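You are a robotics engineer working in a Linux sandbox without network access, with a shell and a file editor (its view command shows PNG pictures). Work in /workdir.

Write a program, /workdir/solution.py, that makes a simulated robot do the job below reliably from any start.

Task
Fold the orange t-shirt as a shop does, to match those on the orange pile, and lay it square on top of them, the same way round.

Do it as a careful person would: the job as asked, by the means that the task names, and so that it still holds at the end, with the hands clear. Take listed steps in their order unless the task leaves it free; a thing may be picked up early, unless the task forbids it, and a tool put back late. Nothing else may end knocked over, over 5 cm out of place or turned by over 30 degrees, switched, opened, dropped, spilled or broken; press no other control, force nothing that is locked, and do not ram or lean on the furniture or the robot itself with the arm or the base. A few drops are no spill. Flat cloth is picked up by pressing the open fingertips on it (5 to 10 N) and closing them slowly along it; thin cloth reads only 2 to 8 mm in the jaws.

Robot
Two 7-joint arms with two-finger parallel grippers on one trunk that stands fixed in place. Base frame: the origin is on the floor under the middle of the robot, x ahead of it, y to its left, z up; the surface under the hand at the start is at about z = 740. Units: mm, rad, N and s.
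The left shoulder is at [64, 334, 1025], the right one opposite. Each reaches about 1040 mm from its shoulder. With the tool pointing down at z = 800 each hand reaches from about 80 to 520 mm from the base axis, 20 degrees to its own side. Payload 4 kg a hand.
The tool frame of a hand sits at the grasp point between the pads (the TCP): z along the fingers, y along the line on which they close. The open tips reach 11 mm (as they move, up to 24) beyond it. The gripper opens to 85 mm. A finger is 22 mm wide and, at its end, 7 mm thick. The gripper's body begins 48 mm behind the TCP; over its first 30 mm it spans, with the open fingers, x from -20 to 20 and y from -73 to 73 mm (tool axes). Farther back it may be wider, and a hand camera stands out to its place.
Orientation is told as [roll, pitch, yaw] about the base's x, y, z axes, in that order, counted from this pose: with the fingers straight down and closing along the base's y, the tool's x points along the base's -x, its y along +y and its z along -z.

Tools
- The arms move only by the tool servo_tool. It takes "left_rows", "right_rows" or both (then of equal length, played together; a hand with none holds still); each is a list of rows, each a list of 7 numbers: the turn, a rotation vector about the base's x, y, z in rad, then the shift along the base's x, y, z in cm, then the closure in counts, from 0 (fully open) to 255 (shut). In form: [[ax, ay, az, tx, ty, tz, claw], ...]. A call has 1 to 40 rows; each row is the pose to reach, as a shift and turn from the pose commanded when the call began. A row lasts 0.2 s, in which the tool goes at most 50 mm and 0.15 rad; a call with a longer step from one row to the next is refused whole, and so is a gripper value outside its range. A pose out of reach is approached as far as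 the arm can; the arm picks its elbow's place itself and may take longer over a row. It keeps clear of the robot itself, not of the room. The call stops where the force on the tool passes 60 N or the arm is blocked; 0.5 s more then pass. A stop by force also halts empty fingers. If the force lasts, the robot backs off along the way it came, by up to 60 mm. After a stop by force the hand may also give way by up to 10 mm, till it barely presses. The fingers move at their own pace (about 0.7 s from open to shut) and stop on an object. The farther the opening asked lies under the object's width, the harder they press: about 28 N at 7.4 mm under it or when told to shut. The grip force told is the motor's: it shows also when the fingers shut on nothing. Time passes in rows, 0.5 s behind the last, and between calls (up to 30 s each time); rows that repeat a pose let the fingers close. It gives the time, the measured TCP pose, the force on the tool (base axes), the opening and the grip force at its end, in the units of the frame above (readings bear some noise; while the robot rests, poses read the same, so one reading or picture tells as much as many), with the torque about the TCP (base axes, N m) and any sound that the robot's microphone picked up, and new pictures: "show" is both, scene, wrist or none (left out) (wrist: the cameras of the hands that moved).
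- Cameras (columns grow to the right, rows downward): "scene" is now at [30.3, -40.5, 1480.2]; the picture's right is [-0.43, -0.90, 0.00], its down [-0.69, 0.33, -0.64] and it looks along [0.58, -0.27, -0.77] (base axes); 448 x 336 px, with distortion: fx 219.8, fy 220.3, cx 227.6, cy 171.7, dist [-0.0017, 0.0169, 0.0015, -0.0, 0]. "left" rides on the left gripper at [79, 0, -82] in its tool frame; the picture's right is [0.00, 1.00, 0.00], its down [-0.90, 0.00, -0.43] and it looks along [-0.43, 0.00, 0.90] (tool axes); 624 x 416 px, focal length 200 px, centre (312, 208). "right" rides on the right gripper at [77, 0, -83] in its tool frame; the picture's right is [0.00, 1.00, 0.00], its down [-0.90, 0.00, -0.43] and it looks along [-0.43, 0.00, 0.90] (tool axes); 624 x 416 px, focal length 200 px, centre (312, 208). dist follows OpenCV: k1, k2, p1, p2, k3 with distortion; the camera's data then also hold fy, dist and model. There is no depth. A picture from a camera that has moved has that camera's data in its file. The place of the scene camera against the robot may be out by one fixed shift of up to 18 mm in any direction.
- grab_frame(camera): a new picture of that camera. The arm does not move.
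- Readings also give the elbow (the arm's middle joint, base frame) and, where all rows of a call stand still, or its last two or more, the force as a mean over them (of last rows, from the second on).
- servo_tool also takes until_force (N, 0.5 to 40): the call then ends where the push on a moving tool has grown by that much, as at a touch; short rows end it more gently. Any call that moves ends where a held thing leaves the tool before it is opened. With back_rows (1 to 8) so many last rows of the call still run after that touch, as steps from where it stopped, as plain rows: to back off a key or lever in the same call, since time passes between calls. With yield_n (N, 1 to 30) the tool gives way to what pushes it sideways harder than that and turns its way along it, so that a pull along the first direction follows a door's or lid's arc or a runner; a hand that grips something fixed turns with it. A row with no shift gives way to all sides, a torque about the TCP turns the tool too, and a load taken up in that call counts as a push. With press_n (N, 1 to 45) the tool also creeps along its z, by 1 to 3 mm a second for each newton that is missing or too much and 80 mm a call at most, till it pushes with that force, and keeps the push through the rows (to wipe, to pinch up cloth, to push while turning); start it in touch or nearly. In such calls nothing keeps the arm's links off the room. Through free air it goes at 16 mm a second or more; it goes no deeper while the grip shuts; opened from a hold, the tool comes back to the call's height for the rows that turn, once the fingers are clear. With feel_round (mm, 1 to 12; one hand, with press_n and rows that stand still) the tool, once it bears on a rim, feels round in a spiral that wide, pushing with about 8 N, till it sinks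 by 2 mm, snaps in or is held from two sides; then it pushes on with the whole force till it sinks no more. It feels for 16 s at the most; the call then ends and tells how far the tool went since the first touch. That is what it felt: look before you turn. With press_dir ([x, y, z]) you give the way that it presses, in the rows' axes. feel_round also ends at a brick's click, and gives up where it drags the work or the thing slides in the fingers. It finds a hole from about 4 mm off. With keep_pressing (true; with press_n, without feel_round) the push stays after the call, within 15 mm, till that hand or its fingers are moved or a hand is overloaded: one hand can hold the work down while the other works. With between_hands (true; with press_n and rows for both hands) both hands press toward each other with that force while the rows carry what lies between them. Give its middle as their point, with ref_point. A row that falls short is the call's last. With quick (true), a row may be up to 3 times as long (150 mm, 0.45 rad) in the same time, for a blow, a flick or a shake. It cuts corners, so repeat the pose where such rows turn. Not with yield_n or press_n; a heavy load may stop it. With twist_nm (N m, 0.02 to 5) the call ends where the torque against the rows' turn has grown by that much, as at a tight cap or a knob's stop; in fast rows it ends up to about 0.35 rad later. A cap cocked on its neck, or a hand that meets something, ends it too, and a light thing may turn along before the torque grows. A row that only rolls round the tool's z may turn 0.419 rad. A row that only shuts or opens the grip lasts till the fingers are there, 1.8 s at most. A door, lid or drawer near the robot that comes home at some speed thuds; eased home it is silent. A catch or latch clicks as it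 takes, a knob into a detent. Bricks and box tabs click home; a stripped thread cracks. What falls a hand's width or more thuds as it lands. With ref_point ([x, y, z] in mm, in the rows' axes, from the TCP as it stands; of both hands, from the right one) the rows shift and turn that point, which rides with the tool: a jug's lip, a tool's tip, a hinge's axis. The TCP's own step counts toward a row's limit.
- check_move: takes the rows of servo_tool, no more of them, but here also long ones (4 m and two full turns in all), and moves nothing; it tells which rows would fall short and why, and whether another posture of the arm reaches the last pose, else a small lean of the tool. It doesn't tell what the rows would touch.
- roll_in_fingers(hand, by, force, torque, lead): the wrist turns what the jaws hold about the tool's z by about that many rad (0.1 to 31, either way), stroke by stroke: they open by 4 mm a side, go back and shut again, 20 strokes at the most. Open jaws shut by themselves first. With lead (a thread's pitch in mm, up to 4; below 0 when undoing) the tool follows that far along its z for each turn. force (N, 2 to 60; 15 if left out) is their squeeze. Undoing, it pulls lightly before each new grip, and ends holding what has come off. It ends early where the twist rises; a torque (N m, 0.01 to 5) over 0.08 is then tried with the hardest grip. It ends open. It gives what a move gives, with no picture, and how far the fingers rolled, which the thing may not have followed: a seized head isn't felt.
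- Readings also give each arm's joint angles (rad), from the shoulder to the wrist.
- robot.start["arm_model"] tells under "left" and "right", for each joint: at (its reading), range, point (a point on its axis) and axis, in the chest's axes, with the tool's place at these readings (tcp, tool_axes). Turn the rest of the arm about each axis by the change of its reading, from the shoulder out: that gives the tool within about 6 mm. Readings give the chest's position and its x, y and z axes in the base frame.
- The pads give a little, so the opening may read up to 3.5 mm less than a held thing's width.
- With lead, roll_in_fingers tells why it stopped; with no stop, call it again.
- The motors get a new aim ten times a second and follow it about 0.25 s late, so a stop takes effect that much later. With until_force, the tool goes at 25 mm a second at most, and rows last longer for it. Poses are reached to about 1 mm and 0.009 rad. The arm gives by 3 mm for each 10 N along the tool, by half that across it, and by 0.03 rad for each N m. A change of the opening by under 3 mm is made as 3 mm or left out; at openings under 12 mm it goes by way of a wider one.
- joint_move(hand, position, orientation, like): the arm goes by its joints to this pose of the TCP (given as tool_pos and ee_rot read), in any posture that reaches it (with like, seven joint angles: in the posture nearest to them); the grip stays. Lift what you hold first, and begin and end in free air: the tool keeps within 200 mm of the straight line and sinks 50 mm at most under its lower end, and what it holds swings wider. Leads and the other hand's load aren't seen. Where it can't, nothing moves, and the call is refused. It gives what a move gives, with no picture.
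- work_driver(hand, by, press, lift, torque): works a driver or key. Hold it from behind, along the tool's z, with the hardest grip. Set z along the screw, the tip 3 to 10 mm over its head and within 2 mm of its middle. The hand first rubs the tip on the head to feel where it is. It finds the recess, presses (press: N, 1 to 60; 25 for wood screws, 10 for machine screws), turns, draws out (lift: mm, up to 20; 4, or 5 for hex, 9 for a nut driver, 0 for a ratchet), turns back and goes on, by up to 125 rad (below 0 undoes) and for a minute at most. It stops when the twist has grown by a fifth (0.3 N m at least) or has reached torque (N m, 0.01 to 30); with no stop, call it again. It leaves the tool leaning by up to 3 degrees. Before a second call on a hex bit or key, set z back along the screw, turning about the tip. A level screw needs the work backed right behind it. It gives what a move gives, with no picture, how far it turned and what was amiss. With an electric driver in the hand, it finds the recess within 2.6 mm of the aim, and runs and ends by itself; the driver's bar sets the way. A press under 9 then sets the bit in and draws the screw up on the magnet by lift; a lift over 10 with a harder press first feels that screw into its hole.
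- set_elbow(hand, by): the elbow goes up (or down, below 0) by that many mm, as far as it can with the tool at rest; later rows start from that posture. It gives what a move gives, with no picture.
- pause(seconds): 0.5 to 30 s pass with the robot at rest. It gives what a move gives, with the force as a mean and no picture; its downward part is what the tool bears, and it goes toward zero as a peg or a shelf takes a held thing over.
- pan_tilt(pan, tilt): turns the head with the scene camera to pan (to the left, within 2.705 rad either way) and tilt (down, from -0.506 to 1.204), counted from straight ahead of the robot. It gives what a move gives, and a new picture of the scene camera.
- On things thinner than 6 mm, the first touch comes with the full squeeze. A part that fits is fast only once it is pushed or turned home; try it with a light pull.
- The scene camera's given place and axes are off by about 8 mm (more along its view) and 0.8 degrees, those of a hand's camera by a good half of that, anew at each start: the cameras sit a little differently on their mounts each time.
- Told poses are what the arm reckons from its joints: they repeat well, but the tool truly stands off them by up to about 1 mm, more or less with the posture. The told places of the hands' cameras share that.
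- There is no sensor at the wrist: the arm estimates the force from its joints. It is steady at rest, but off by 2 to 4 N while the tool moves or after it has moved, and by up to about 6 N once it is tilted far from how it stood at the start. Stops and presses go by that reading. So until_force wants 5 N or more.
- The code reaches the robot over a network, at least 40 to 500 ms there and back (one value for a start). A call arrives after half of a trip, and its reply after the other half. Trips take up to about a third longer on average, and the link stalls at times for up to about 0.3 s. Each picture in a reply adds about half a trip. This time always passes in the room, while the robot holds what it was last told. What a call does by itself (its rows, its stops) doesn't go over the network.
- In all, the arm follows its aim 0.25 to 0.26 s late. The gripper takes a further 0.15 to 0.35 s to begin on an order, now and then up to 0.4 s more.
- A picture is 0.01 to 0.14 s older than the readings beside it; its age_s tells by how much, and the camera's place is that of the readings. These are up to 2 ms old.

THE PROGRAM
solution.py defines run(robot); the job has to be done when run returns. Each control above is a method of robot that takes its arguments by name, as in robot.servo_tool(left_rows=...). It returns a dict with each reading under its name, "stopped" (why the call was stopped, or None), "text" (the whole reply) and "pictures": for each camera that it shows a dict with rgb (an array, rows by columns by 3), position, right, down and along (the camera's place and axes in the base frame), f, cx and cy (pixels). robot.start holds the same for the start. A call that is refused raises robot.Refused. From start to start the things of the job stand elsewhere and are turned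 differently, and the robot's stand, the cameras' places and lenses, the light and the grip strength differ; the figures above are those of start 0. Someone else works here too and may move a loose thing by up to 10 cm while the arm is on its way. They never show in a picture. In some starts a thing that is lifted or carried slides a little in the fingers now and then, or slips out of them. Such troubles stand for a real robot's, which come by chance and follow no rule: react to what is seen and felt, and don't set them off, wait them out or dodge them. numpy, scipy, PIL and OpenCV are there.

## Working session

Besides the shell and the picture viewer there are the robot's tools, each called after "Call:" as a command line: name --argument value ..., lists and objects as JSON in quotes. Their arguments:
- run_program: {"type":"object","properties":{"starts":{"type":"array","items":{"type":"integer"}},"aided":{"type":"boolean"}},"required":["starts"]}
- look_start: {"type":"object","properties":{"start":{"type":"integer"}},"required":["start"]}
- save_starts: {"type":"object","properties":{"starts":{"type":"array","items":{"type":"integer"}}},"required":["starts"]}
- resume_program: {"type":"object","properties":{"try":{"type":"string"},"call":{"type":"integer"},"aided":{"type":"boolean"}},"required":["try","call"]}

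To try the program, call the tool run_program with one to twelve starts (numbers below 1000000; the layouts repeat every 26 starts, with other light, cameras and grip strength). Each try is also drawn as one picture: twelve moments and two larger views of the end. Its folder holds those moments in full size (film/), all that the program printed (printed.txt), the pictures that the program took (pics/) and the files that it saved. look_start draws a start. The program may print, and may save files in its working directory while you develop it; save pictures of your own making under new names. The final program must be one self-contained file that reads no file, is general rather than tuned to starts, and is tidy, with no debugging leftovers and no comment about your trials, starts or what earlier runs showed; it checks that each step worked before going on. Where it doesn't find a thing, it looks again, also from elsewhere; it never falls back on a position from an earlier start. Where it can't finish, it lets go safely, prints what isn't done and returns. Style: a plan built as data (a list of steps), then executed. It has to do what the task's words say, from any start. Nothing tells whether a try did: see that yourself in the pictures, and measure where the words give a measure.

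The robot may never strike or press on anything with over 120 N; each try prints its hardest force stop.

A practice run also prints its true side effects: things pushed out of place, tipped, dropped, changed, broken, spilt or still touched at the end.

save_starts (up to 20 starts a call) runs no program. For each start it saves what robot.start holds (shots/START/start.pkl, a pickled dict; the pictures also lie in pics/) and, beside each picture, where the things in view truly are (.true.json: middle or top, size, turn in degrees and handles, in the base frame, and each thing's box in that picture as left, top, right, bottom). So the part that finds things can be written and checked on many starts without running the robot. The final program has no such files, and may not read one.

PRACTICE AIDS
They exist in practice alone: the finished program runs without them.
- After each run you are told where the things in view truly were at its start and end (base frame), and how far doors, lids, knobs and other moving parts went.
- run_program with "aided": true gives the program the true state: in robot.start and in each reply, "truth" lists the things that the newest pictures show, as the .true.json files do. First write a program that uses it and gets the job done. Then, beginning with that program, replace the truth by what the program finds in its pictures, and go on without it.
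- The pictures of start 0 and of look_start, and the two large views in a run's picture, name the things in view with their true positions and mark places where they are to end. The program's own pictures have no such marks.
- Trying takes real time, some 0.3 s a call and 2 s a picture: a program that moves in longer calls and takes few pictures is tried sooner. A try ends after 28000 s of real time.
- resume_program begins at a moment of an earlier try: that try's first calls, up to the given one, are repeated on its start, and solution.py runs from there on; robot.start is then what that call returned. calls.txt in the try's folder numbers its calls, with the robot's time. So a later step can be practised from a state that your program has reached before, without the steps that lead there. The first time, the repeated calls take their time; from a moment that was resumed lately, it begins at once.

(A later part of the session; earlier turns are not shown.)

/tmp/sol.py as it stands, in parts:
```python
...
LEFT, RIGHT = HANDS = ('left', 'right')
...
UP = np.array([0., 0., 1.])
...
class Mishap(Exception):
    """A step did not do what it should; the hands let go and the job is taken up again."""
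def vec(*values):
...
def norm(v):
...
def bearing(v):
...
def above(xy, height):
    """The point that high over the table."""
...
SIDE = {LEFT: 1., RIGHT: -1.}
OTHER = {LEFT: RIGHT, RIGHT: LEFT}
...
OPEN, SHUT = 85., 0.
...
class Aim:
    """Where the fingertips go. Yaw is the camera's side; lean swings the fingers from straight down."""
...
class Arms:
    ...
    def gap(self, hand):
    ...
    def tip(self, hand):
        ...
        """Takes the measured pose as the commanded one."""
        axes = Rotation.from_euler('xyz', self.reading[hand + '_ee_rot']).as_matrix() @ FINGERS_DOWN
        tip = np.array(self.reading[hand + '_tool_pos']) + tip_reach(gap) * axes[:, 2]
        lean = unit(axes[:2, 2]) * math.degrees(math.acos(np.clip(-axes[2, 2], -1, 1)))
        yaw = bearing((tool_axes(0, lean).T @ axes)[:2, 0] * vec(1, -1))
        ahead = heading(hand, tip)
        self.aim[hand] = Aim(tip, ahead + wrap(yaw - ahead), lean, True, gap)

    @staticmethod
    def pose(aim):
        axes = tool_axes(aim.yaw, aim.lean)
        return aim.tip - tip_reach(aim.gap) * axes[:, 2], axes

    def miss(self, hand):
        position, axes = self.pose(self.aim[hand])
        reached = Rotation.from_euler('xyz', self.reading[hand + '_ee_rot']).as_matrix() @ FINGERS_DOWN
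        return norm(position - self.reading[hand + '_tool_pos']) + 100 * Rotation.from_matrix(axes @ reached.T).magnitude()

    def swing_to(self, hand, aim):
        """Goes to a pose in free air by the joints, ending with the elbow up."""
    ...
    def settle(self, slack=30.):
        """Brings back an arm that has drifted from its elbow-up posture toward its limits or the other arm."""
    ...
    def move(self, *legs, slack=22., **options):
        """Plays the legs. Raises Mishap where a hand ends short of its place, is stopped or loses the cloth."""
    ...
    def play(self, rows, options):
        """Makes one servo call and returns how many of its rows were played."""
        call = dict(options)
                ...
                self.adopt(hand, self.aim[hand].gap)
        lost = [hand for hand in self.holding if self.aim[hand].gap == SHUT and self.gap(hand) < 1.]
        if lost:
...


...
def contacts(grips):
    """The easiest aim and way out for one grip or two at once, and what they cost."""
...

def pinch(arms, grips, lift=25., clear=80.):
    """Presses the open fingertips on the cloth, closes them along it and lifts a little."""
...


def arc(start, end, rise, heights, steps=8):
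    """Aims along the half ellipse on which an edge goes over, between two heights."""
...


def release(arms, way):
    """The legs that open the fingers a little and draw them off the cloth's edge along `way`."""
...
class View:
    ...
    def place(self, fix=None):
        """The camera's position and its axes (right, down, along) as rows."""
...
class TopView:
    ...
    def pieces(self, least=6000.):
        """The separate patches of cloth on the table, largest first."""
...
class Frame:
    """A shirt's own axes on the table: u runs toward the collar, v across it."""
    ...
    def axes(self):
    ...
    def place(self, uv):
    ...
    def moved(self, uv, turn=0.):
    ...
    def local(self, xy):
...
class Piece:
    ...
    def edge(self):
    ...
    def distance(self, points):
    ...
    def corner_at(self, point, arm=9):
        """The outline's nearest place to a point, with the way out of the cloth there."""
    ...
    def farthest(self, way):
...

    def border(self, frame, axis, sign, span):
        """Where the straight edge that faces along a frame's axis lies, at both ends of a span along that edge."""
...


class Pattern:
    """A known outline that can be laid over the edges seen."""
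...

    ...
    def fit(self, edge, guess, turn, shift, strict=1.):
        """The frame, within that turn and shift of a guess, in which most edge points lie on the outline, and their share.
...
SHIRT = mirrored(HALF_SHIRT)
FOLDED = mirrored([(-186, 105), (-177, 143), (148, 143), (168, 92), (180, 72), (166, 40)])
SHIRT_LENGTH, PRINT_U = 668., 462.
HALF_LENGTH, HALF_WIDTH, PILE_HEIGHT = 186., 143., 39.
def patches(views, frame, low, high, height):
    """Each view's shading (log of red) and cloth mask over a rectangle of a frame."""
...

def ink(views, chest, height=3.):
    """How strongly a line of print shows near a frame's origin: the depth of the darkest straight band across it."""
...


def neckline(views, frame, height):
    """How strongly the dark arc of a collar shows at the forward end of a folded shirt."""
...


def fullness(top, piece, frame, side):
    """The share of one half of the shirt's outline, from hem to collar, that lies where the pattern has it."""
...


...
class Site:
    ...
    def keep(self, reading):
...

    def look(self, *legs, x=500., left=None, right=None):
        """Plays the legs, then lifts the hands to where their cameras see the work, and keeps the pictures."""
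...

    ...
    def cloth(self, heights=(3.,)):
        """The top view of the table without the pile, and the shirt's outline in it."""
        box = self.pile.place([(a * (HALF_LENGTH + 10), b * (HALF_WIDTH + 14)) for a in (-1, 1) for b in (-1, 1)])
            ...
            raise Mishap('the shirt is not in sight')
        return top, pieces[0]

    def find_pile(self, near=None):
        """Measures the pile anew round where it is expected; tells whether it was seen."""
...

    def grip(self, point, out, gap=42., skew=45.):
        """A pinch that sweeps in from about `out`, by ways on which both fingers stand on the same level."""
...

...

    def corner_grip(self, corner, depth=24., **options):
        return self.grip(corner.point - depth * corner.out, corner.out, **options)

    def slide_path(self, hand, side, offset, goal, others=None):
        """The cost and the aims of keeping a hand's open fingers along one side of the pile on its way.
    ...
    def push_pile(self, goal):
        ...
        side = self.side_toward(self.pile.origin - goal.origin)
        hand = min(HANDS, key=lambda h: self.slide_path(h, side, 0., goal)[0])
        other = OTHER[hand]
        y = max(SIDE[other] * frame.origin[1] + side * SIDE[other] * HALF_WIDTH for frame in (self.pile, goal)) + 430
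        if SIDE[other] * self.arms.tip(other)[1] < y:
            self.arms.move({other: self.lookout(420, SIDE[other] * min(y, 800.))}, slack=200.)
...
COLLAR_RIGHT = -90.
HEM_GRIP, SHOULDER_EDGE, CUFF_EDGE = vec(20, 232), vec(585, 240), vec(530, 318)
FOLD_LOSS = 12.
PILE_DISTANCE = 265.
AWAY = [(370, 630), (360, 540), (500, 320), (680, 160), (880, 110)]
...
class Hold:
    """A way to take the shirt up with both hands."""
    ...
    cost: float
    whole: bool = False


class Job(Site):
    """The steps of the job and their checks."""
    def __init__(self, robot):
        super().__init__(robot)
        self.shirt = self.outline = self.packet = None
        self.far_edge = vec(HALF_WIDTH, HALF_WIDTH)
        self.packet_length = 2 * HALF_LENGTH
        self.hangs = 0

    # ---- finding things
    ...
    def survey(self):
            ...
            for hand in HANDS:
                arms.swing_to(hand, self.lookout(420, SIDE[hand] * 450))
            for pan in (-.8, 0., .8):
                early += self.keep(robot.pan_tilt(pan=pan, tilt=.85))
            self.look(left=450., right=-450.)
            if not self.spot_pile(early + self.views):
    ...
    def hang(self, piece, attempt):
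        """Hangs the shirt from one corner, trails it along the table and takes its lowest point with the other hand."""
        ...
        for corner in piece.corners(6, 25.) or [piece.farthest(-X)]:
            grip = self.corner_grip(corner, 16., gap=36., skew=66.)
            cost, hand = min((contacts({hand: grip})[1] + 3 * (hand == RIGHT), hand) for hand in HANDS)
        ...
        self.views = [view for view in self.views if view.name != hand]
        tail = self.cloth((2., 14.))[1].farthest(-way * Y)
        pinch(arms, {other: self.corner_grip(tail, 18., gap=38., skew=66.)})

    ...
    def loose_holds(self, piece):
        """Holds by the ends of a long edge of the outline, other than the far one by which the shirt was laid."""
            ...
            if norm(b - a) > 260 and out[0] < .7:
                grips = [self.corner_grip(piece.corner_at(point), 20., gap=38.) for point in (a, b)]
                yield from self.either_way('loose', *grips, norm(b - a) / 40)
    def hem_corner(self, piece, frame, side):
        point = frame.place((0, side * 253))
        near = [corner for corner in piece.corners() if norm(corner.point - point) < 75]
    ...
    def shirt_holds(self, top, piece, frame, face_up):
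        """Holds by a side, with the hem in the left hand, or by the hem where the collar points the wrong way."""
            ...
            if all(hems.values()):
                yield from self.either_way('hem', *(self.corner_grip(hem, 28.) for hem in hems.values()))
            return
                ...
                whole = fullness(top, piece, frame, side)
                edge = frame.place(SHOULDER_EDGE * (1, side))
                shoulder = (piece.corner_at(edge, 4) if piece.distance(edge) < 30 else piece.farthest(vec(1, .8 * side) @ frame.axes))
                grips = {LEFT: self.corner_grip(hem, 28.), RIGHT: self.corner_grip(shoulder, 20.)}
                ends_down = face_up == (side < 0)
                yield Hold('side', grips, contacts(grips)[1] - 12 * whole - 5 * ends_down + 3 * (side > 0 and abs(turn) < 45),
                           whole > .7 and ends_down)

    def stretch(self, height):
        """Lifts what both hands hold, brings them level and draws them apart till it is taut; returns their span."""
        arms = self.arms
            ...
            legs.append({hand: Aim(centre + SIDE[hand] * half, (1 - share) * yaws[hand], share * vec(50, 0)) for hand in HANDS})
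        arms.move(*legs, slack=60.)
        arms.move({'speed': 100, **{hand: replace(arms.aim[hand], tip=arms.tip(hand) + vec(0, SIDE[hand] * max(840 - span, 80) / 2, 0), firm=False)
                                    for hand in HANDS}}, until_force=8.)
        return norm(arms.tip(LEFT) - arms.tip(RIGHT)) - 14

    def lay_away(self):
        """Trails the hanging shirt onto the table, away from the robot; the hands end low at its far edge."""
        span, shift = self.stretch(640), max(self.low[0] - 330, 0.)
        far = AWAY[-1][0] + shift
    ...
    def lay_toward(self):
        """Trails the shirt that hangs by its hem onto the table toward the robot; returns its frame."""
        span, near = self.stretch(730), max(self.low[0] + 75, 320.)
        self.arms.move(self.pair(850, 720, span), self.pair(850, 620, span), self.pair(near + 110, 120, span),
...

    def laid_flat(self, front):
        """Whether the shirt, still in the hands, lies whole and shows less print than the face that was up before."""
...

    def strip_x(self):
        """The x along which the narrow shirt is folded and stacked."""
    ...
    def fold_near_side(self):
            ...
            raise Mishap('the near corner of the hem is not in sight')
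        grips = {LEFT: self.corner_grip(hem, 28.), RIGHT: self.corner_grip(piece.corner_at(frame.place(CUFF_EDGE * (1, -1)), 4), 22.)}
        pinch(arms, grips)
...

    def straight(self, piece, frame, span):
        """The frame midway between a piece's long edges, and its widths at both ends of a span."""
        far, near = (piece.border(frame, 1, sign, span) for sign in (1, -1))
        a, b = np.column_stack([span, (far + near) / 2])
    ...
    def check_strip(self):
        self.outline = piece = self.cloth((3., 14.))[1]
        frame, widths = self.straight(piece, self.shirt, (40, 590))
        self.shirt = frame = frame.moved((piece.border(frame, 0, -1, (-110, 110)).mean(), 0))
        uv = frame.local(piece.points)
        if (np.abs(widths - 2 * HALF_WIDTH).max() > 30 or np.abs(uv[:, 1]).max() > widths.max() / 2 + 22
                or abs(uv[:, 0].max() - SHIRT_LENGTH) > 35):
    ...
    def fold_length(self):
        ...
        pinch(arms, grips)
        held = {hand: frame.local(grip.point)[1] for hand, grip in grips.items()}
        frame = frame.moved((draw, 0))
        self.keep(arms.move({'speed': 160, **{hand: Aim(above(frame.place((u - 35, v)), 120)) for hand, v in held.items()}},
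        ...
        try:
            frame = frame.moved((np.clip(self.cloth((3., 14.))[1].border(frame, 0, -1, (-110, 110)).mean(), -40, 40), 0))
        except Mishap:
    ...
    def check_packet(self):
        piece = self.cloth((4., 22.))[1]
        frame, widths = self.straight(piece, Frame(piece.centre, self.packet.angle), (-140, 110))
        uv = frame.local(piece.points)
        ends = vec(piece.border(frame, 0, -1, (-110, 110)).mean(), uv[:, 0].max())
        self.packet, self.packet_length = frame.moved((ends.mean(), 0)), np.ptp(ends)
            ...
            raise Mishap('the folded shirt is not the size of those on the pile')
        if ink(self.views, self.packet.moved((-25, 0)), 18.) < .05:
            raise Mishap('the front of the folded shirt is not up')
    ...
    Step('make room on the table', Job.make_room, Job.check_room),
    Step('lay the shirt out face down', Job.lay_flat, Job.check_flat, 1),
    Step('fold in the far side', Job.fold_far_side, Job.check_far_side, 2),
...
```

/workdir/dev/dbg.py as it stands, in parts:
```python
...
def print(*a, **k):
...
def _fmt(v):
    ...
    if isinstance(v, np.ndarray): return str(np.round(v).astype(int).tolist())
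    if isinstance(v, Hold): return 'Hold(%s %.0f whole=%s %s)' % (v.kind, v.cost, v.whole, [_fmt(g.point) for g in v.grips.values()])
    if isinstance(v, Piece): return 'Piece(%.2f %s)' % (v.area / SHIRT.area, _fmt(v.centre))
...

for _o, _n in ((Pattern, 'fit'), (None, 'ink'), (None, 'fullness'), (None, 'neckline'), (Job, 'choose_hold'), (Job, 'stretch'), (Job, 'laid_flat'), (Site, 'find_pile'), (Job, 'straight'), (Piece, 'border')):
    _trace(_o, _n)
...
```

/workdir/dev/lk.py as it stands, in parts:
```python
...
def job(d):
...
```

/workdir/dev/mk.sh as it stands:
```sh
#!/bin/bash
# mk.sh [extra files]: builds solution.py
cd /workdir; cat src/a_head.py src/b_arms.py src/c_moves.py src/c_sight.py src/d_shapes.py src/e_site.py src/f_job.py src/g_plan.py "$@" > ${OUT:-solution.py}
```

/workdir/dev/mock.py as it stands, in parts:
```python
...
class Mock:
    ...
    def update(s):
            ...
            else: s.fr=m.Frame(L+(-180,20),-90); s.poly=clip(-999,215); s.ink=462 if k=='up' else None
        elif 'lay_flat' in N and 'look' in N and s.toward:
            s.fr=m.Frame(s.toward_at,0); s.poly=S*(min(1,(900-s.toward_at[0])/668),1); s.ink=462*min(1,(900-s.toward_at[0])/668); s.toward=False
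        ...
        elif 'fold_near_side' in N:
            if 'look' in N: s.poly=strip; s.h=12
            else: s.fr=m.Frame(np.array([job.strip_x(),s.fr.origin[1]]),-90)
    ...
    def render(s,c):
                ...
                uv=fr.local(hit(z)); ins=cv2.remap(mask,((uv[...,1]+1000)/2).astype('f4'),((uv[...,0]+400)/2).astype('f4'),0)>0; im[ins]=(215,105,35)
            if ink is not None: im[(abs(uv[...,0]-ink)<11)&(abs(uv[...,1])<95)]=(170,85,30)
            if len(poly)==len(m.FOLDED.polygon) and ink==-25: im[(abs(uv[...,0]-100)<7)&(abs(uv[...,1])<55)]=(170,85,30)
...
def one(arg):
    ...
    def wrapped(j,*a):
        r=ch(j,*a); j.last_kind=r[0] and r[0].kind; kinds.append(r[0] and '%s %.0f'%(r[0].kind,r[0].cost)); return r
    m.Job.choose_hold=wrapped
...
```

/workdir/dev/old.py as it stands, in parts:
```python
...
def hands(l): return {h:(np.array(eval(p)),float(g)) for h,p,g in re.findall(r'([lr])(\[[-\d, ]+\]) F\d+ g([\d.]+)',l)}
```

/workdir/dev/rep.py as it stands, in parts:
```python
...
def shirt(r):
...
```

```bash
cd /workdir; for s in 4 8; do echo "-- $s"; grep -B9 -A19 -m1 "== step 4" runs/024_start$s/printed.txt | grep -v "^      T\|fullness\|ink\|==\|laid_flat" | cut -c1-130 | sed 's/\[ *[0-9]*|[ 0-9.]*\]//; s/  */ /g; s/_run_code.//; s/ F[0-9]*//g'; done; cat > /tmp/p8.py <<'E'
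import sys; sys.path.insert(0,'/workdir/dev')
from lk import *
for d in D:
    if d['name'] not in '0.29 0.37 0.45 0.53 0.61 19.29 3.29 3.36 4.43 4.50 7.33 7.40 7.48 8.30 8.37'.split(): continue
    j=job(d); top,piece=j.cloth(); T=d['T']
    e=piece.edge; e=e[e[:,0]<np.percentile(piece.points[:,0],97)-60]
    fr,sc=m.SHIRT.fit(e,m.Frame(piece.centre-m.SHIRT.middle,0.),180,180)
    uv=fr.local(piece.edge); c,s2=m.SHIRT.fit(piece.edge[(uv[:,0]>590)&(uv[:,1]>-170)&(uv[:,1]<110)],fr,5,45,0.)
    neck=c.place((649,0)); hem=j.hem_corner(piece,fr,-1)
    print(d['name'],'neck err',(neck-T[4,:2]).round(),'%.2f %.0f'%(s2,c.angle),'hem',fr.local(hem.point).round(),'hem edge',piece.border(fr,0,-1,(-230,100)).round(),'side',piece.border(fr,1,-1,(20,330)).round())
E
OMP_NUM_THREADS=1 python /tmp/p8.py
```

```text
-- 4
 49 fold_far_side l[759, 748, 774] g2.3 r[817, 124, 773] g1.9 
 50 fold_far_side/look l[494, 691, 1149] g85.1 r[497, 126, 1152] g85.1 pic
 . fit (Fr(724,728,-87.1) 0.683) 
 . border [116, 141] 
 51 fold_near_side/pinch l[476, 710, 840] g42.2 r[444, 189, 843] g42.6 
 52 fold_near_side/pinch l[492, 697, 786] g2.3 r[459, 204, 789] g2.7 
 53 fold_near_side l[296, 709, 813] g2.3 r[237, 217, 816] g2.7 pic
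 . fit (Fr(542,734,-89.2) 0.904) 
 54 fold_near_side l[450, 714, 785] g2.3 r[534, 221, 788] g2.7 
 55 fold_near_side/look l[397, 691, 1150] g84.7 r[398, 125, 1152] g85.1 pic
 . border [113, 132] 
 . border [-180, -123] 
 . straight (Fr(506,734,-85.3) [293, 255]) 
 . border [-8, 17] 
setback: the sides are not folded in straight
 56 let_go l[397, 691, 1150] g84.7 r[398, 125, 1152] g85.1 
 57 let_go/look l[495, 692, 1150] g84.7 r[497, 125, 1152] g85.1 pic
 . fit (Fr(618,735,-85.0) 0.388) 
 . border [38, 15] 
-- 8
 36 fold_far_side l[773, 584, 777] g1.9 r[852, -78, 780] g1.9 
 37 fold_far_side/look l[495, 492, 1150] g84.7 r[498, -75, 1151] g85.2 pic
 . fit (Fr(730,539,-82.5) 0.543) 
 . border [128, 120] 
 38 fold_near_side/pinch l[483, 503, 841] g41.5 r[482, -42, 843] g42.5 
 39 fold_near_side/pinch l[500, 493, 787] g3.1 r[491, -23, 789] g1.9 
 40 fold_near_side l[292, 526, 814] g3.1 r[218, 13, 816] g1.9 pic
 . fit (Fr(530,552,-89.2) 0.861) 
 41 fold_near_side l[451, 538, 785] g3.1 r[530, 26, 788] g1.9 
 42 fold_near_side/look l[396, 492, 1150] g84.7 r[399, -74, 1152] g85.2 pic
 . border [123, 116] 
 . border [-158, -131] 
 . straight (Fr(512,552,-88.2) [282, 247]) 
 . border [-7, -5] 
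setback: the sides are not folded in straight
 43 let_go l[396, 492, 1150] g84.7 r[399, -74, 1152] g85.2 
 44 let_go/look l[496, 492, 1150] g84.7 r[499, -75, 1152] g85.2 pic
 . fit (Fr(636,556,-90.3) 0.316) 
 . border [21, 23] 
0.29 neck err [-6. -1.] 0.92 -85 hem [   5. -248.] hem edge [  5. -12.] side [-250. -254.]
0.37 neck err [ 5. -3.] 0.82 -82 hem [   8. -255.] hem edge [-4. -1.] side [-254. -253.]
0.45 neck err [-16.  -2.] 0.83 -89 hem [  -2. -252.] hem edge [-2.  2.] side [-256. -251.]
0.53 neck err [21.  0.] 0.77 -95 hem [  27. -255.] hem edge [17. -3.] side [-256. -251.]
0.61 neck err [-20.   0.] 0.91 -92 hem [   0. -250.] hem edge [-2. -0.] side [-256. -251.]
19.29 neck err [-14.  -3.] 0.77 -81 hem [   7. -254.] hem edge [  3. -16.] side [-254. -252.]
3.29 neck err [-3.  4.] 0.83 -97 hem [   1. -244.] hem edge [-3. -2.] side [-252. -253.]
3.36 neck err [7. 0.] 0.94 -87 hem [   3. -256.] hem edge [ -9. -28.] side [-258. -246.]
4.43 neck err [-2. -3.] 0.92 -88 hem [  -6. -250.] hem edge [ -9. -15.] side [-254. -254.]
4.50 neck err [ 4. -3.] 0.83 -84 hem [   1. -250.] hem edge [-4.  1.] side [-255. -252.]
7.33 neck err [ 2. -3.] 0.75 -83 hem [  -1. -189.] hem edge [10. -4.] side [-207. -255.]
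7.40 neck err [-15.  -3.] 0.73 -87 hem [   6. -260.] hem edge [-4. -1.] side [-258. -249.]
7.48 neck err [ 6. -2.] 0.80 -84 hem [   9. -252.] hem edge [ 2. -7.] side [-255. -250.]
8.30 neck err [ 4. -3.] 0.88 -104 hem [  -3. -249.] hem edge [ 1. -1.] side [-253. -254.]
8.37 neck err [-4. -2.] 0.83 -80 hem [ -12. -254.] hem edge [-15. -24.] side [-254. -252.]
```

```bash
cd /workdir; python - <<'E'
def edit(p,pairs):
    s=open(p).read()
    for a,b in pairs:
        if isinstance(a,tuple):
            i=s.index(a[0]); j=s.index(a[1],i) if a[1] else len(s); s=s[:i]+b+s[j:]
        else:
            assert a in s,(p,a); s=s.replace(a,b)
    open(p,'w').write(s)
open('/workdir/dev/ed.py','w').write('''def edit(p,pairs):
    p='/workdir/src/'+p+'.py'; s=open(p).read()
    for a,b in pairs:
        if isinstance(a,tuple):
            i=s.index(a[0]); j=s.index(a[1],i) if a[1] else len(s); s=s[:i]+b+s[j:]
        else:
            assert a in s,(p,a); s=s.replace(a,b)
    open(p,'w').write(s)
''')
edit('src/b_arms.py',[("self.gap(hand) < 1.]","self.gap(hand) < .6]")])
edit('src/c_moves.py',[(("def pinch(","def arc("),'''def pinch(arms, grips):
    """Presses the open fingertips on the cloth, closes them along it and lifts a little.

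    A hand that gets too little cloth tries again farther in."""
    aims = contacts(grips)[0]
    missing = list(grips)
    for deeper, enough in ((0., 1.5), (12., 1.), (26., .6)):
        high, over, near, down, shut, up = {}, {}, {'speed': 200}, {'speed': 45}, {'ramp': True, 'rows': 4}, {'speed': 150}
        for hand in missing:
            (aim, out), gap = aims[hand], min(grips[hand].gap + deeper, OPEN)
            end = aim.tip - np.append(out, 0) * deeper
            start = end + np.append(out, 0) * gap / 2
            high[hand] = replace(aim, tip=start + 190 * UP, firm=False, gap=gap) if not deeper else Aim(gap=gap)
            over[hand] = replace(aim, tip=start + 80 * UP)
            near[hand] = replace(aim, tip=start + 12 * UP)
            down[hand] = replace(aim, tip=start)
            shut[hand] = replace(aim, tip=end, gap=SHUT)
            up[hand] = replace(aim, tip=end + 25 * UP)
        arms.move({'rows': 3, **high}, over, slack=150.)
        arms.settle()
        if any(norm(arms.tip(hand) - aim.tip) > 10 for hand, aim in over.items()):
            arms.move(over)
        arms.move(near, down, shut, {'rows': 3}, up, slack=35.)
        arms.holding |= {hand for hand in missing if arms.gap(hand) >= enough}
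        missing = [hand for hand in missing if hand not in arms.holding]
        if not missing:
            return
    raise Mishap(f'the {missing[0]} hand got no cloth')


''')])
edit('src/d_shapes.py',[(("    def border(self","class Pattern"),'''
def border(pieces, frame, axis, sign, span):
    """Where the straight edge that faces along a frame's axis lies, at both ends of a span along that edge."""
    uv = frame.local(np.vstack([piece.edge[sign * piece.normals[piece.clear] @ frame.axes[axis] > .8] for piece in pieces]))
    uv = uv[(uv[:, 1 - axis] > span[0]) & (uv[:, 1 - axis] < span[1])]
    if len(uv) < 10 or np.ptp(uv[:, 1 - axis]) < .35 * (span[1] - span[0]):
        raise Mishap('an edge of the shirt is not where it should be')
    slope, offset = stats.theilslopes(uv[:, axis], uv[:, 1 - axis], method='joint')[:2]
    return offset + slope * vec(*span)


'''),
(("def ink(","def neckline("),'''def shows_print(views, chest, height=3.):
    """Whether a line of print lies across a frame near its origin: short dark strokes, which a crease does not have."""
    for shade, cloth in patches(views, chest, (-110, -150), (110, 150), height):
        shade = ndimage.gaussian_filter(shade, (1.2, .6))
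        strokes = np.minimum(*(ndimage.grey_closing(shade, size) - shade for size in ((1, 7), (15, 1))))
        strokes = ndimage.uniform_filter(strokes * (ndimage.minimum_filter(cloth, 7) > .9), (9, 20))
        line = ndimage.maximum_filter1d(strokes, 5, 0)
        if np.min([np.roll(line, shift, 1) for shift in (-22, 0, 22)], 0)[8:-8, 32:-32].max() > .022:
            return True
    return False


'''),
("SHIRT_LENGTH, PRINT_U = 668., 462.","SHIRT_LENGTH, NECK_U, PRINT_U, HALF_HEM = 668., 649., 462., 253."),
("def fullness(",'''def spine(edge, frame, far):
    """The frame from the middle of the hem to the middle of the neck, and their distance.

    It goes by the near side and by the collar up to v = `far`, since a shirt is seldom laid without some skew."""
    u, v = frame.local(edge).T
    collar, side = edge[(u > 590) & (v > -170) & (v < far)], v[(u > 20) & (u < 200) & (v < -170)]
    if len(collar) < 20 or len(side) < 15:
        raise Mishap('the collar and the hem are not both in sight')
    hem = frame.place((0, np.median(side) + HALF_HEM))
    neck = SHIRT.fit(collar, frame, 5, 45, 0.)[0].place((NECK_U, 0))
    return Frame(hem, bearing(neck - hem)), norm(neck - hem)


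def fullness(''')])
edit('src/e_site.py',[('''    @staticmethod
    def lookout(x, y):
        return Aim(above((x, y), 400), 0., vec(20, 0), gap=OPEN)
''','''    def lookout(self, x, y):
        """An aim from which a hand's camera sees the table, clear of the wall beyond its right end."""
        return Aim(above((x, max(y, self.low[1] - 60)), 400), 0., vec(20, 0), gap=OPEN)
'''),("*legs, x=500.,","*legs, x=540.,"),
("and the shirt's outline in it.","and the patches of cloth in it, largest first."),("return top, pieces[0]","return top, pieces"),
("def corner_grip(self, corner, depth=24., **options):\n        return self.grip(corner.point - depth * corner.out, corner.out, **options)",
 "def corner_grip(self, corner, depth, **options):\n        return self.grip(corner.point - depth * corner.out, corner.out, depth + 18, **options)"),
("def grip(self, point, out, gap=42., skew=45.)","def grip(self, point, out, gap, skew=45.)"),
(("        hand = min(HANDS, key=lambda h: self.slide_path(h, side, 0., goal)[0])","        if SIDE[other] * self"),'''        ys = [frame.origin[1] + side * HALF_WIDTH for frame in (self.pile, goal)]
        hand = min(HANDS if min(ys) - 330 > self.low[1] - 60 else [RIGHT], key=lambda h: self.slide_path(h, side, 0., goal)[0])
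        other = OTHER[hand]
        y = max(SIDE[other] * y for y in ys) + 430
''')])
edit('src/f_job.py',[
(("HEM_GRIP, SHOULDER_EDGE","PILE_DISTANCE"),'''SHOULDER_EDGE, CUFF_EDGE = vec(575, 262), vec(530, 318)
SIDE_SPAN = (40., 590.)
STRIP_WIDTHS = vec(262, 286)
FOLD_LOSS = 12.
'''),
("    whole: bool = False\n","    sure: bool = False\n    ends_down: bool = False\n"),
("        self.shirt = self.outline = self.packet = None\n        self.far_edge = vec(HALF_WIDTH, HALF_WIDTH)\n","        self.shirt = self.outline = self.far_edge = self.packet = None\n"),
("        self.hangs = 0\n","        self.hangs = self.guesses = 0\n"),
("SIDE[hand] * 450))","SIDE[hand] * 340))"),("self.look(left=450., right=-450.)","self.look(left=450., right=-340.)"),
("self.corner_grip(corner, 16., gap=36., skew=66.)","self.corner_grip(corner, 24., skew=66.)"),
("self.cloth((2., 14.))[1].farthest(-way * Y)","min((piece.farthest(-way * Y) for piece in self.cloth((2., 14.))[1]), key=lambda corner: way * corner.point[1])"),
("self.corner_grip(tail, 18., gap=38., skew=66.)","self.corner_grip(tail, 26., skew=66.)"),
("self.corner_grip(piece.corner_at(point), 20., gap=38.)","self.corner_grip(piece.corner_at(point), 28.)"),
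("point = frame.place((0, side * 253))","point = frame.place((0, side * HALF_HEM))"),
("self.corner_grip(hem, 28.) for hem in","self.corner_grip(hem, 30.) for hem in"),
(("                edge = frame.place(SHOULDER_EDGE","    def stretch"),'''                edge = frame.place(SHOULDER_EDGE * (1, side))
                seam = piece.distance(edge) < 35
                shoulder = piece.corner_at(edge, 4) if seam else piece.farthest(vec(1, .8 * side) @ frame.axes)
                grips = {LEFT: self.corner_grip(hem, 30.), RIGHT: self.corner_grip(shoulder, 26.)}
                ends_down = face_up == (side < 0)
                yield Hold('side', grips, contacts(grips)[1] - 12 * whole - 2 * ends_down + 3 * (side > 0 and abs(turn) < 45),
                           seam and whole > .65, ends_down)

'''),
('''    def stretch(self, height):
        """Lifts what both hands hold, brings them level and draws them apart till it is taut; returns their span."""''',
'''    def stretch(self, height, feel):
        """Lifts what both hands hold and brings them level; returns the span at which it is taut but not strained.

        With `feel` the hands find that span by drawing apart."""'''),
("        arms.move(*legs, slack=60.)\n","        arms.move(*legs, slack=60.)\n        if not feel:\n            return span + 18\n"),
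("return norm(arms.tip(LEFT) - arms.tip(RIGHT)) - 14","return .92 * norm(arms.tip(LEFT) - arms.tip(RIGHT))"),
("def lay_away(self):","def lay_away(self, feel):"),("self.stretch(640), max","self.stretch(640, feel), max"),("self.stretch(730), max","self.stretch(730, True), max"),
(("    def laid_flat(","    def strip_x"),'''    def recognise(self, piece):
        """The frame of a shirt as it was laid, leaving out its rolled far edge, and how well the rest fits."""
        edge = piece.edge[piece.edge[:, 0] < np.percentile(piece.points[:, 0], 97) - 60]
        if len(edge) < 100:
            return None, 0.
        fits = [SHIRT.fit(edge, Frame(piece.centre - SHIRT.middle, 0.), 180, 180)]
        if self.shirt:
            frame, score = SHIRT.fit(edge, self.shirt, 15, 70)
            fits.append((frame, score + .08))
        return max(fits, key=lambda fit: fit[1])

    def choose_hold(self):
        """The best two-handed hold for the shirt as it lies now, if there is one."""
        self.find_pile()
        top, (piece, *_) = self.cloth()
        holds = []
        if piece.area > .45 * SHIRT.area:
            frame, score = self.recognise(piece)
            if score > .36:
                holds = list(self.shirt_holds(top, piece, frame, shows_print(self.views, frame.moved((PRINT_U, 0)))))
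        holds = [hold for hold in holds if hold.cost < 30]
        if not holds and piece.area > .33 * SHIRT.area and self.guesses < 3:
            self.guesses += 1
            holds = [hold for hold in self.loose_holds(piece) if hold.cost < 30]
        return min(holds, key=lambda hold: hold.cost, default=None)

    def open_out(self):
        """Takes the shirt up and lays it out again, until it comes to lie face down with its far edge still in the hands."""
        arms = self.arms
        for _ in range(12):
            hold, self.shirt = self.choose_hold(), None
            if hold:
                pinch(arms, hold.grips)
            else:
                self.hangs, self.guesses = self.hangs + 1, 0
                self.hang(self.cloth((2., 14.))[1][0], self.hangs - 1)
            if hold and hold.kind == 'hem':
                self.shirt = self.lay_toward()
                self.look(*release(arms, -X), x=480.)
                continue
            self.lay_away(not (hold and hold.sure))
            if hold and hold.kind == 'side':
                self.shirt = Frame(arms.tip(LEFT)[:2] + vec(-165, 20), COLLAR_RIGHT)
                if hold.sure and hold.ends_down:
                    return
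            arms.move({'speed': 200, **{hand: Aim(above(arms.tip(hand), 30), None, arms.aim[hand].lean) for hand in HANDS}}, slack=50.)
            arms.holding = set()
            self.look({'rows': 3, **{hand: Aim(gap=34.) for hand in HANDS}},
                      {hand: Aim(arms.tip(hand) + vec(-10, SIDE[hand] * 25, 110)) for hand in HANDS})
        raise Mishap('the shirt would not lie flat')

    def check_open(self):
        if len(self.arms.holding) < 2:
            raise Mishap('the shirt is no longer in the hands')
        edge = np.vstack([piece.edge for piece in self.cloth()[1]])
        edge = edge[self.shirt.local(edge)[:, 1] < 60]
        frame, score = SHIRT.fit(edge, self.shirt, 10, 60) if len(edge) > 100 else (None, 0.)
        if score < .3:
            raise Mishap('the shirt does not lie flat')
        self.shirt = spine(edge, frame, 60)[0]

    # ---- folding

    def finish_flap(self, side, goal):
        """Looks at the fold of a flap that is still in the hands, draws it in to the `goal` line and lets go."""
        arms, frame = self.arms, self.shirt
        inward = -side * frame.axes[1]
        try:
            excess = side * (border(self.cloth((3., 16.))[1], frame, 1, side, SIDE_SPAN) - goal)
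        except Mishap:
            excess = vec(10, 10)
        pulls = {hand: np.clip(1.9 * np.interp(frame.local(arms.tip(hand))[0], SIDE_SPAN, excess), -12, 70) for hand in HANDS}
        arms.move({'speed': 100, **{hand: replace(arms.aim[hand], tip=above(arms.tip(hand)[:2] + pull * inward, 20))
                                    for hand, pull in pulls.items()}})
        self.look(*release(arms, inward), x=frame.origin[0] - 150)

    def fold_far_side(self):
        """Brings the edge that is still in the hands back over the shirt."""
        arms, frame, legs = self.arms, self.shirt, {}
        for hand in HANDS:
            u, v = frame.local(arms.tip(hand))
            end = min(265 - v, v - 10)
            legs[hand] = [Aim(above(frame.place((u, place)), height), None, vec(lean, 0))
                          for place, height, lean in (((v + end) / 2, 75, 30), (end + 10, 48, 35), (end, 28, 40))]
        self.keep(arms.move({'speed': 200, **legs}, {'rows': 1}, show='both'))
        self.finish_flap(1, STRIP_WIDTHS / 2)

    def check_far_side(self):
        top, (piece, *_) = self.cloth((3., 10.))
        frame, score = SHIRT.fit(piece.edge[self.shirt.local(piece.edge)[:, 1] < 100], self.shirt, 10, 60)
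        self.shirt, length = spine(piece.edge, frame, 110)
        self.far_edge, self.outline = border([piece], self.shirt, 1, 1, SIDE_SPAN), piece
        if shows_print(self.views, frame.moved((PRINT_U, 0))):
            raise Mishap('the shirt lies face up')
        if score < .4 or fullness(top, piece, frame, -1) < .8 or abs(length - NECK_U) > 30:
            raise Mishap('the shirt does not lie flat')
        if np.abs(self.far_edge - STRIP_WIDTHS / 2).max() > 25:
            raise Mishap('the far side is not folded in straight')

'''),
(("        grips = {LEFT: self.corner_grip(hem, 28.), RIGHT: self.corner_grip(piece.corner_at(frame.place(CUFF","    def straight("),'''        cuff = piece.corner_at(frame.place(CUFF_EDGE * (1, -1)), 4) if CUFF_EDGE[0] > 500 else piece.farthest(vec(.2, -1) @ frame.axes)
        pinch(arms, {LEFT: self.corner_grip(hem, 30.), RIGHT: self.corner_grip(cuff, 28.)})
        held = {hand: frame.local(arms.tip(hand)) for hand in HANDS}
        outline = Pattern(frame.local(piece.points))
        nearer = Frame(vec(self.strip_x(), frame.origin[1]), COLLAR_RIGHT)
        smoothing = {LEFT: vec(-10, 4), RIGHT: vec(22, -14)}
        self.keep(arms.move({'speed': 160, **{hand: [Aim(above(at.place(uv + smoothing[hand]), 45)) for at in (frame, nearer)]
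                                              for hand, uv in held.items()}}, {'rows': 1}, show='scene'))
        edge = np.vstack([part.edge for part in self.cloth((3., 10.))[1]])
        edge = edge[nearer.local(edge)[:, 1] > -60]
        seen, score = outline.fit(edge, nearer, 5, 30, 0.) if len(edge) > 60 else (None, 0.)
        self.shirt = frame = seen if score > .5 else nearer
        goal, legs = self.far_edge - STRIP_WIDTHS, {}
        for hand, margin in ((LEFT, 8), (RIGHT, 34)):
            u, v = frame.local(arms.tip(hand))
            line = np.interp(u, SIDE_SPAN, goal) - margin
            legs[hand] = arc(arms.tip(hand)[:2], frame.place((u - .6 * smoothing[hand][0], 2 * line - v)), .8 * (line - v) - 25, (45, 32))
        self.keep(arms.move({'speed': 220, **legs}, {'rows': 1}, show='both'))
        self.finish_flap(-1, goal)

'''),
("(piece.border(frame, 1, sign, span) for","(border([piece], frame, 1, sign, span) for"),
("self.outline = piece = self.cloth((3., 14.))[1]\n        frame, widths = self.straight(piece, self.shirt, (40, 590))","self.outline = piece = self.cloth((3., 14.))[1][0]\n        frame, widths = self.straight(piece, self.shirt, SIDE_SPAN)"),
("frame.moved((piece.border(frame, 0, -1, (-110, 110)).mean(), 0))\n        uv","frame.moved((border([piece], frame, 0, -1, (-110, 110)).mean(), 0))\n        uv"),
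("np.abs(widths - 2 * HALF_WIDTH).max() > 30 or np.abs(uv","np.abs(widths - STRIP_WIDTHS).max() > 25 or np.abs(uv"),
("held = {hand: frame.local(grip.point)[1] for hand, grip in grips.items()}\n        frame = frame.moved((draw, 0))","held = {hand: frame.local(arms.tip(hand))[1] * 1.05 for hand in HANDS}\n        frame = frame.moved((draw, 0))"),
("self.cloth((3., 14.))[1].border(frame, 0, -1, (-110, 110))","border(self.cloth((3., 14.))[1], frame, 0, -1, (-110, 110))"),
("piece = self.cloth((4., 22.))[1]\n","piece = self.cloth((4., 28.))[1][0]\n"),
("vec(piece.border(frame, 0, -1, (-110, 110)).mean(), uv","vec(border([piece], frame, 0, -1, (-110, 110)).mean(), uv"),
("if ink(self.views, self.packet.moved((-25, 0)), 18.) < .05:","if not shows_print(self.views, self.packet.moved((-25, 0)), 28.):"),
])
edit('src/g_plan.py',[("Job.lay_flat, Job.check_flat","Job.open_out, Job.check_open")])
E
sed -i "s/(None, 'ink')/(None, 'shows_print'), (None, 'spine')/; s/(Job, 'laid_flat'), //; s/(Piece, 'border')/(None, 'border')/; s/whole=%s %s)' % (v.kind, v.cost, v.whole,/sure=%s %s)' % (v.kind, v.cost, (bool(v.sure), bool(v.ends_down)),/" dev/dbg.py
python - <<'E'
p='/workdir/dev/mock.py'; s=open(p).read()
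s=s.replace("'lay_flat' in N","'open_out' in N").replace("j.last_kind=r[0] and r[0].kind; kinds.append(r[0] and '%s %.0f'%(r[0].kind,r[0].cost))","j.last_kind=r and r.kind; kinds.append(r and '%s %.0f'%(r.kind,r.cost))")
s=s.replace("(abs(uv[...,1])<95)]=(170,85,30)","(abs(uv[...,1])<95)&(uv[...,1]%16<6)]=(140,70,30)")
s=s.replace("if 'look' in N: s.poly=strip; s.h=12","if 'look' in N or s.tip('left')[0]>job.strip_x()-170: s.poly=strip*(1,.96); s.h=12")
open(p,'w').write(s)
E
OUT=/tmp/sol.py dev/mk.sh; OMP_NUM_THREADS=1 python dev/mock.py 0 3 20 > /tmp/a.txt 2>&1 & OMP_NUM_THREADS=1 python dev/mock.py 4 7 6 > /tmp/b.txt 2>&1; wait; cat /tmp/a.txt /tmp/b.txt | cut -c1-170
```

```text
== layout 0 (466, -762)
done
   sim 241 s, cpu 11 s, elbows 5 [None, 'side -4', 'side -14']
   MOCK fold_length/pinch near 21 [ 399. -205.  817.] [ 639. -205.  815.]
   MOCK pinch near 40 [631.   6. 925.] [402.   6. 931.]
== layout 3 (616, -613)
done
   sim 215 s, cpu 12 s, elbows 2 [None, 'side -4', 'side -14']
   MOCK turn_pile/carry_pile/slide_pile/look_at_pile/look near 7 [ 384. -173.  739.] [ 744. -170.  742.]
== layout 20 (416, -912)
Traceback (most recent call last):
  File "/workdir/dev/mock.py", line 120, in <module>
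    for a in sys.argv[1:]: one(a)
                           ~~~^^^
  File "/workdir/dev/mock.py", line 116, in one
    print('== layout',n,PILES[int(n)%26]); m.run(k)
                                           ~~~~~^^^
  File "/tmp/sol.py", line 1463, in run
    undone = execute(job)
  File "/tmp/sol.py", line 1451, in execute
    if succeeds(job, step.do) and succeeds(job, step.check):
       ~~~~~~~~^^^^^^^^^^^^^^
  File "/tmp/sol.py", line 1439, in succeeds
    action(job)
    ~~~~~~^^^^^
  File "/tmp/sol.py", line 1364, in turn_pile
    self.carry_pile(goal)
    ~~~~~~~~~~~~~~~^^^^^^
  File "/tmp/sol.py", line 923, in carry_pile
    self.slide_pile(goal, {LEFT: side, RIGHT: -side}, (30., 60., 90.))
    ~~~~~~~~~~~~~~~^^^^^^^^^^^^^^^^^^^^^^^^^^^^^^^^^^^^^^^^^^^^^^^^^^^
  File "/tmp/sol.py", line 901, in slide_pile
    arms.move({'speed': 60, **beside(0, start, 0, 0)}, {'speed': 130, **paths}, {'rows': 1}, slack=40.)
    ~~~~~~~~~^^^^^^^^^^^^^^^^^^^^^^^^^^^^^^^^^^^^^^^^^^^^^^^^^^^^^^^^^^^^^^^^^^^^^^^^^^^^^^^^^^^^^^^^^^
  File "/tmp/sol.py", line 298, in move
    done = self.play({hand: aims[:40] for hand, aims in rows.items()},
  File "/tmp/sol.py", line 324, in play
    self.reading = self.robot.servo_tool(**call)
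                   ~~~~~~~~~~~~~~~~~~~~~^^^^^^^^
  File "/workdir/dev/mock.py", line 88, in servo_tool
    assert np.linalg.norm(r[3:6]-prev[h][3:6])<=5*f and (Rot.from_rotvec(r[:3])*Rot.from_rotvec(prev[h][:3]).inv()).magnitude()<=.15*f,(i,r,prev)
           ^^^^^^^^^^^^^^^^^^^^^^^^^^^^^^^^^^^^^^^^^^^^^^^^^^^^^^^^^^^^^^^^^^^^^^^^^^^^^^^^^^^^^^^^^^^^^^^^^^^^^^^^^^^^^^^^^^^^^^^^^^^
AssertionError: (7, array([ 0.20490933, -0.60438388, -2.45441286, -7.15352042,  0.02092453,
        0.71529081,  0.        ]), {'left': array([-0.12134865, -0.01033264,  0.15513469, -5.73323123,  0.38430131,
        0.71332605,  0.        ]), 'right': array([-3.93524483e-04, -1.41184678e-04,  5.40233039e-01,  1.02628372e+01,
        9.10068354e+00,  9.44278779e-05,  0.00000000e+00])})
== layout 4 (417, 88)
done
   sim 219 s, cpu 12 s, elbows 5 [None, 'side -3', 'side -14']
== layout 7 (466, -462)
done
   sim 226 s, cpu 12 s, elbows 7 [None, 'side -4', 'side -14']
   MOCK fold_length/pinch near 45 [ 399. -206.  817.] [ 639. -206.  815.]
   MOCK pinch near 69 [632.   3. 925.] [404.   3. 931.]
== layout 6 (566, -63)
done
   sim 202 s, cpu 13 s, elbows 0 [None, 'side -4', 'side -14']
   MOCK pinch near 11 [632.  16. 815.] [403.  15. 818.]
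```

```bash
cd /workdir; wc -l src/*; ls; ls dev; ls runs 2>/dev/null | tail -5
```

```text
   58 src/a_head.py
  279 src/b_arms.py
   90 src/c_moves.py
  161 src/c_sight.py
  187 src/d_shapes.py
  162 src/e_site.py
  472 src/f_job.py
   57 src/g_plan.py
 1466 total
dev
pics
runs
shots
solution.py
src
start0
base.py
chk.py
dbg.py
e1.py
e2.py
e3.py
e4.py
e5.py
e5h.py
ed.py
go.sh
kin.py
lk.py
looks024.pkl
mk.sh
mock.py
mont.py
mv.py
off.py
old.py
prims.py
rect.py
rep.py
study.py
t1.py
t2.py
top.py
024_start4
024_start6
024_start7
024_start8
025_start21
```

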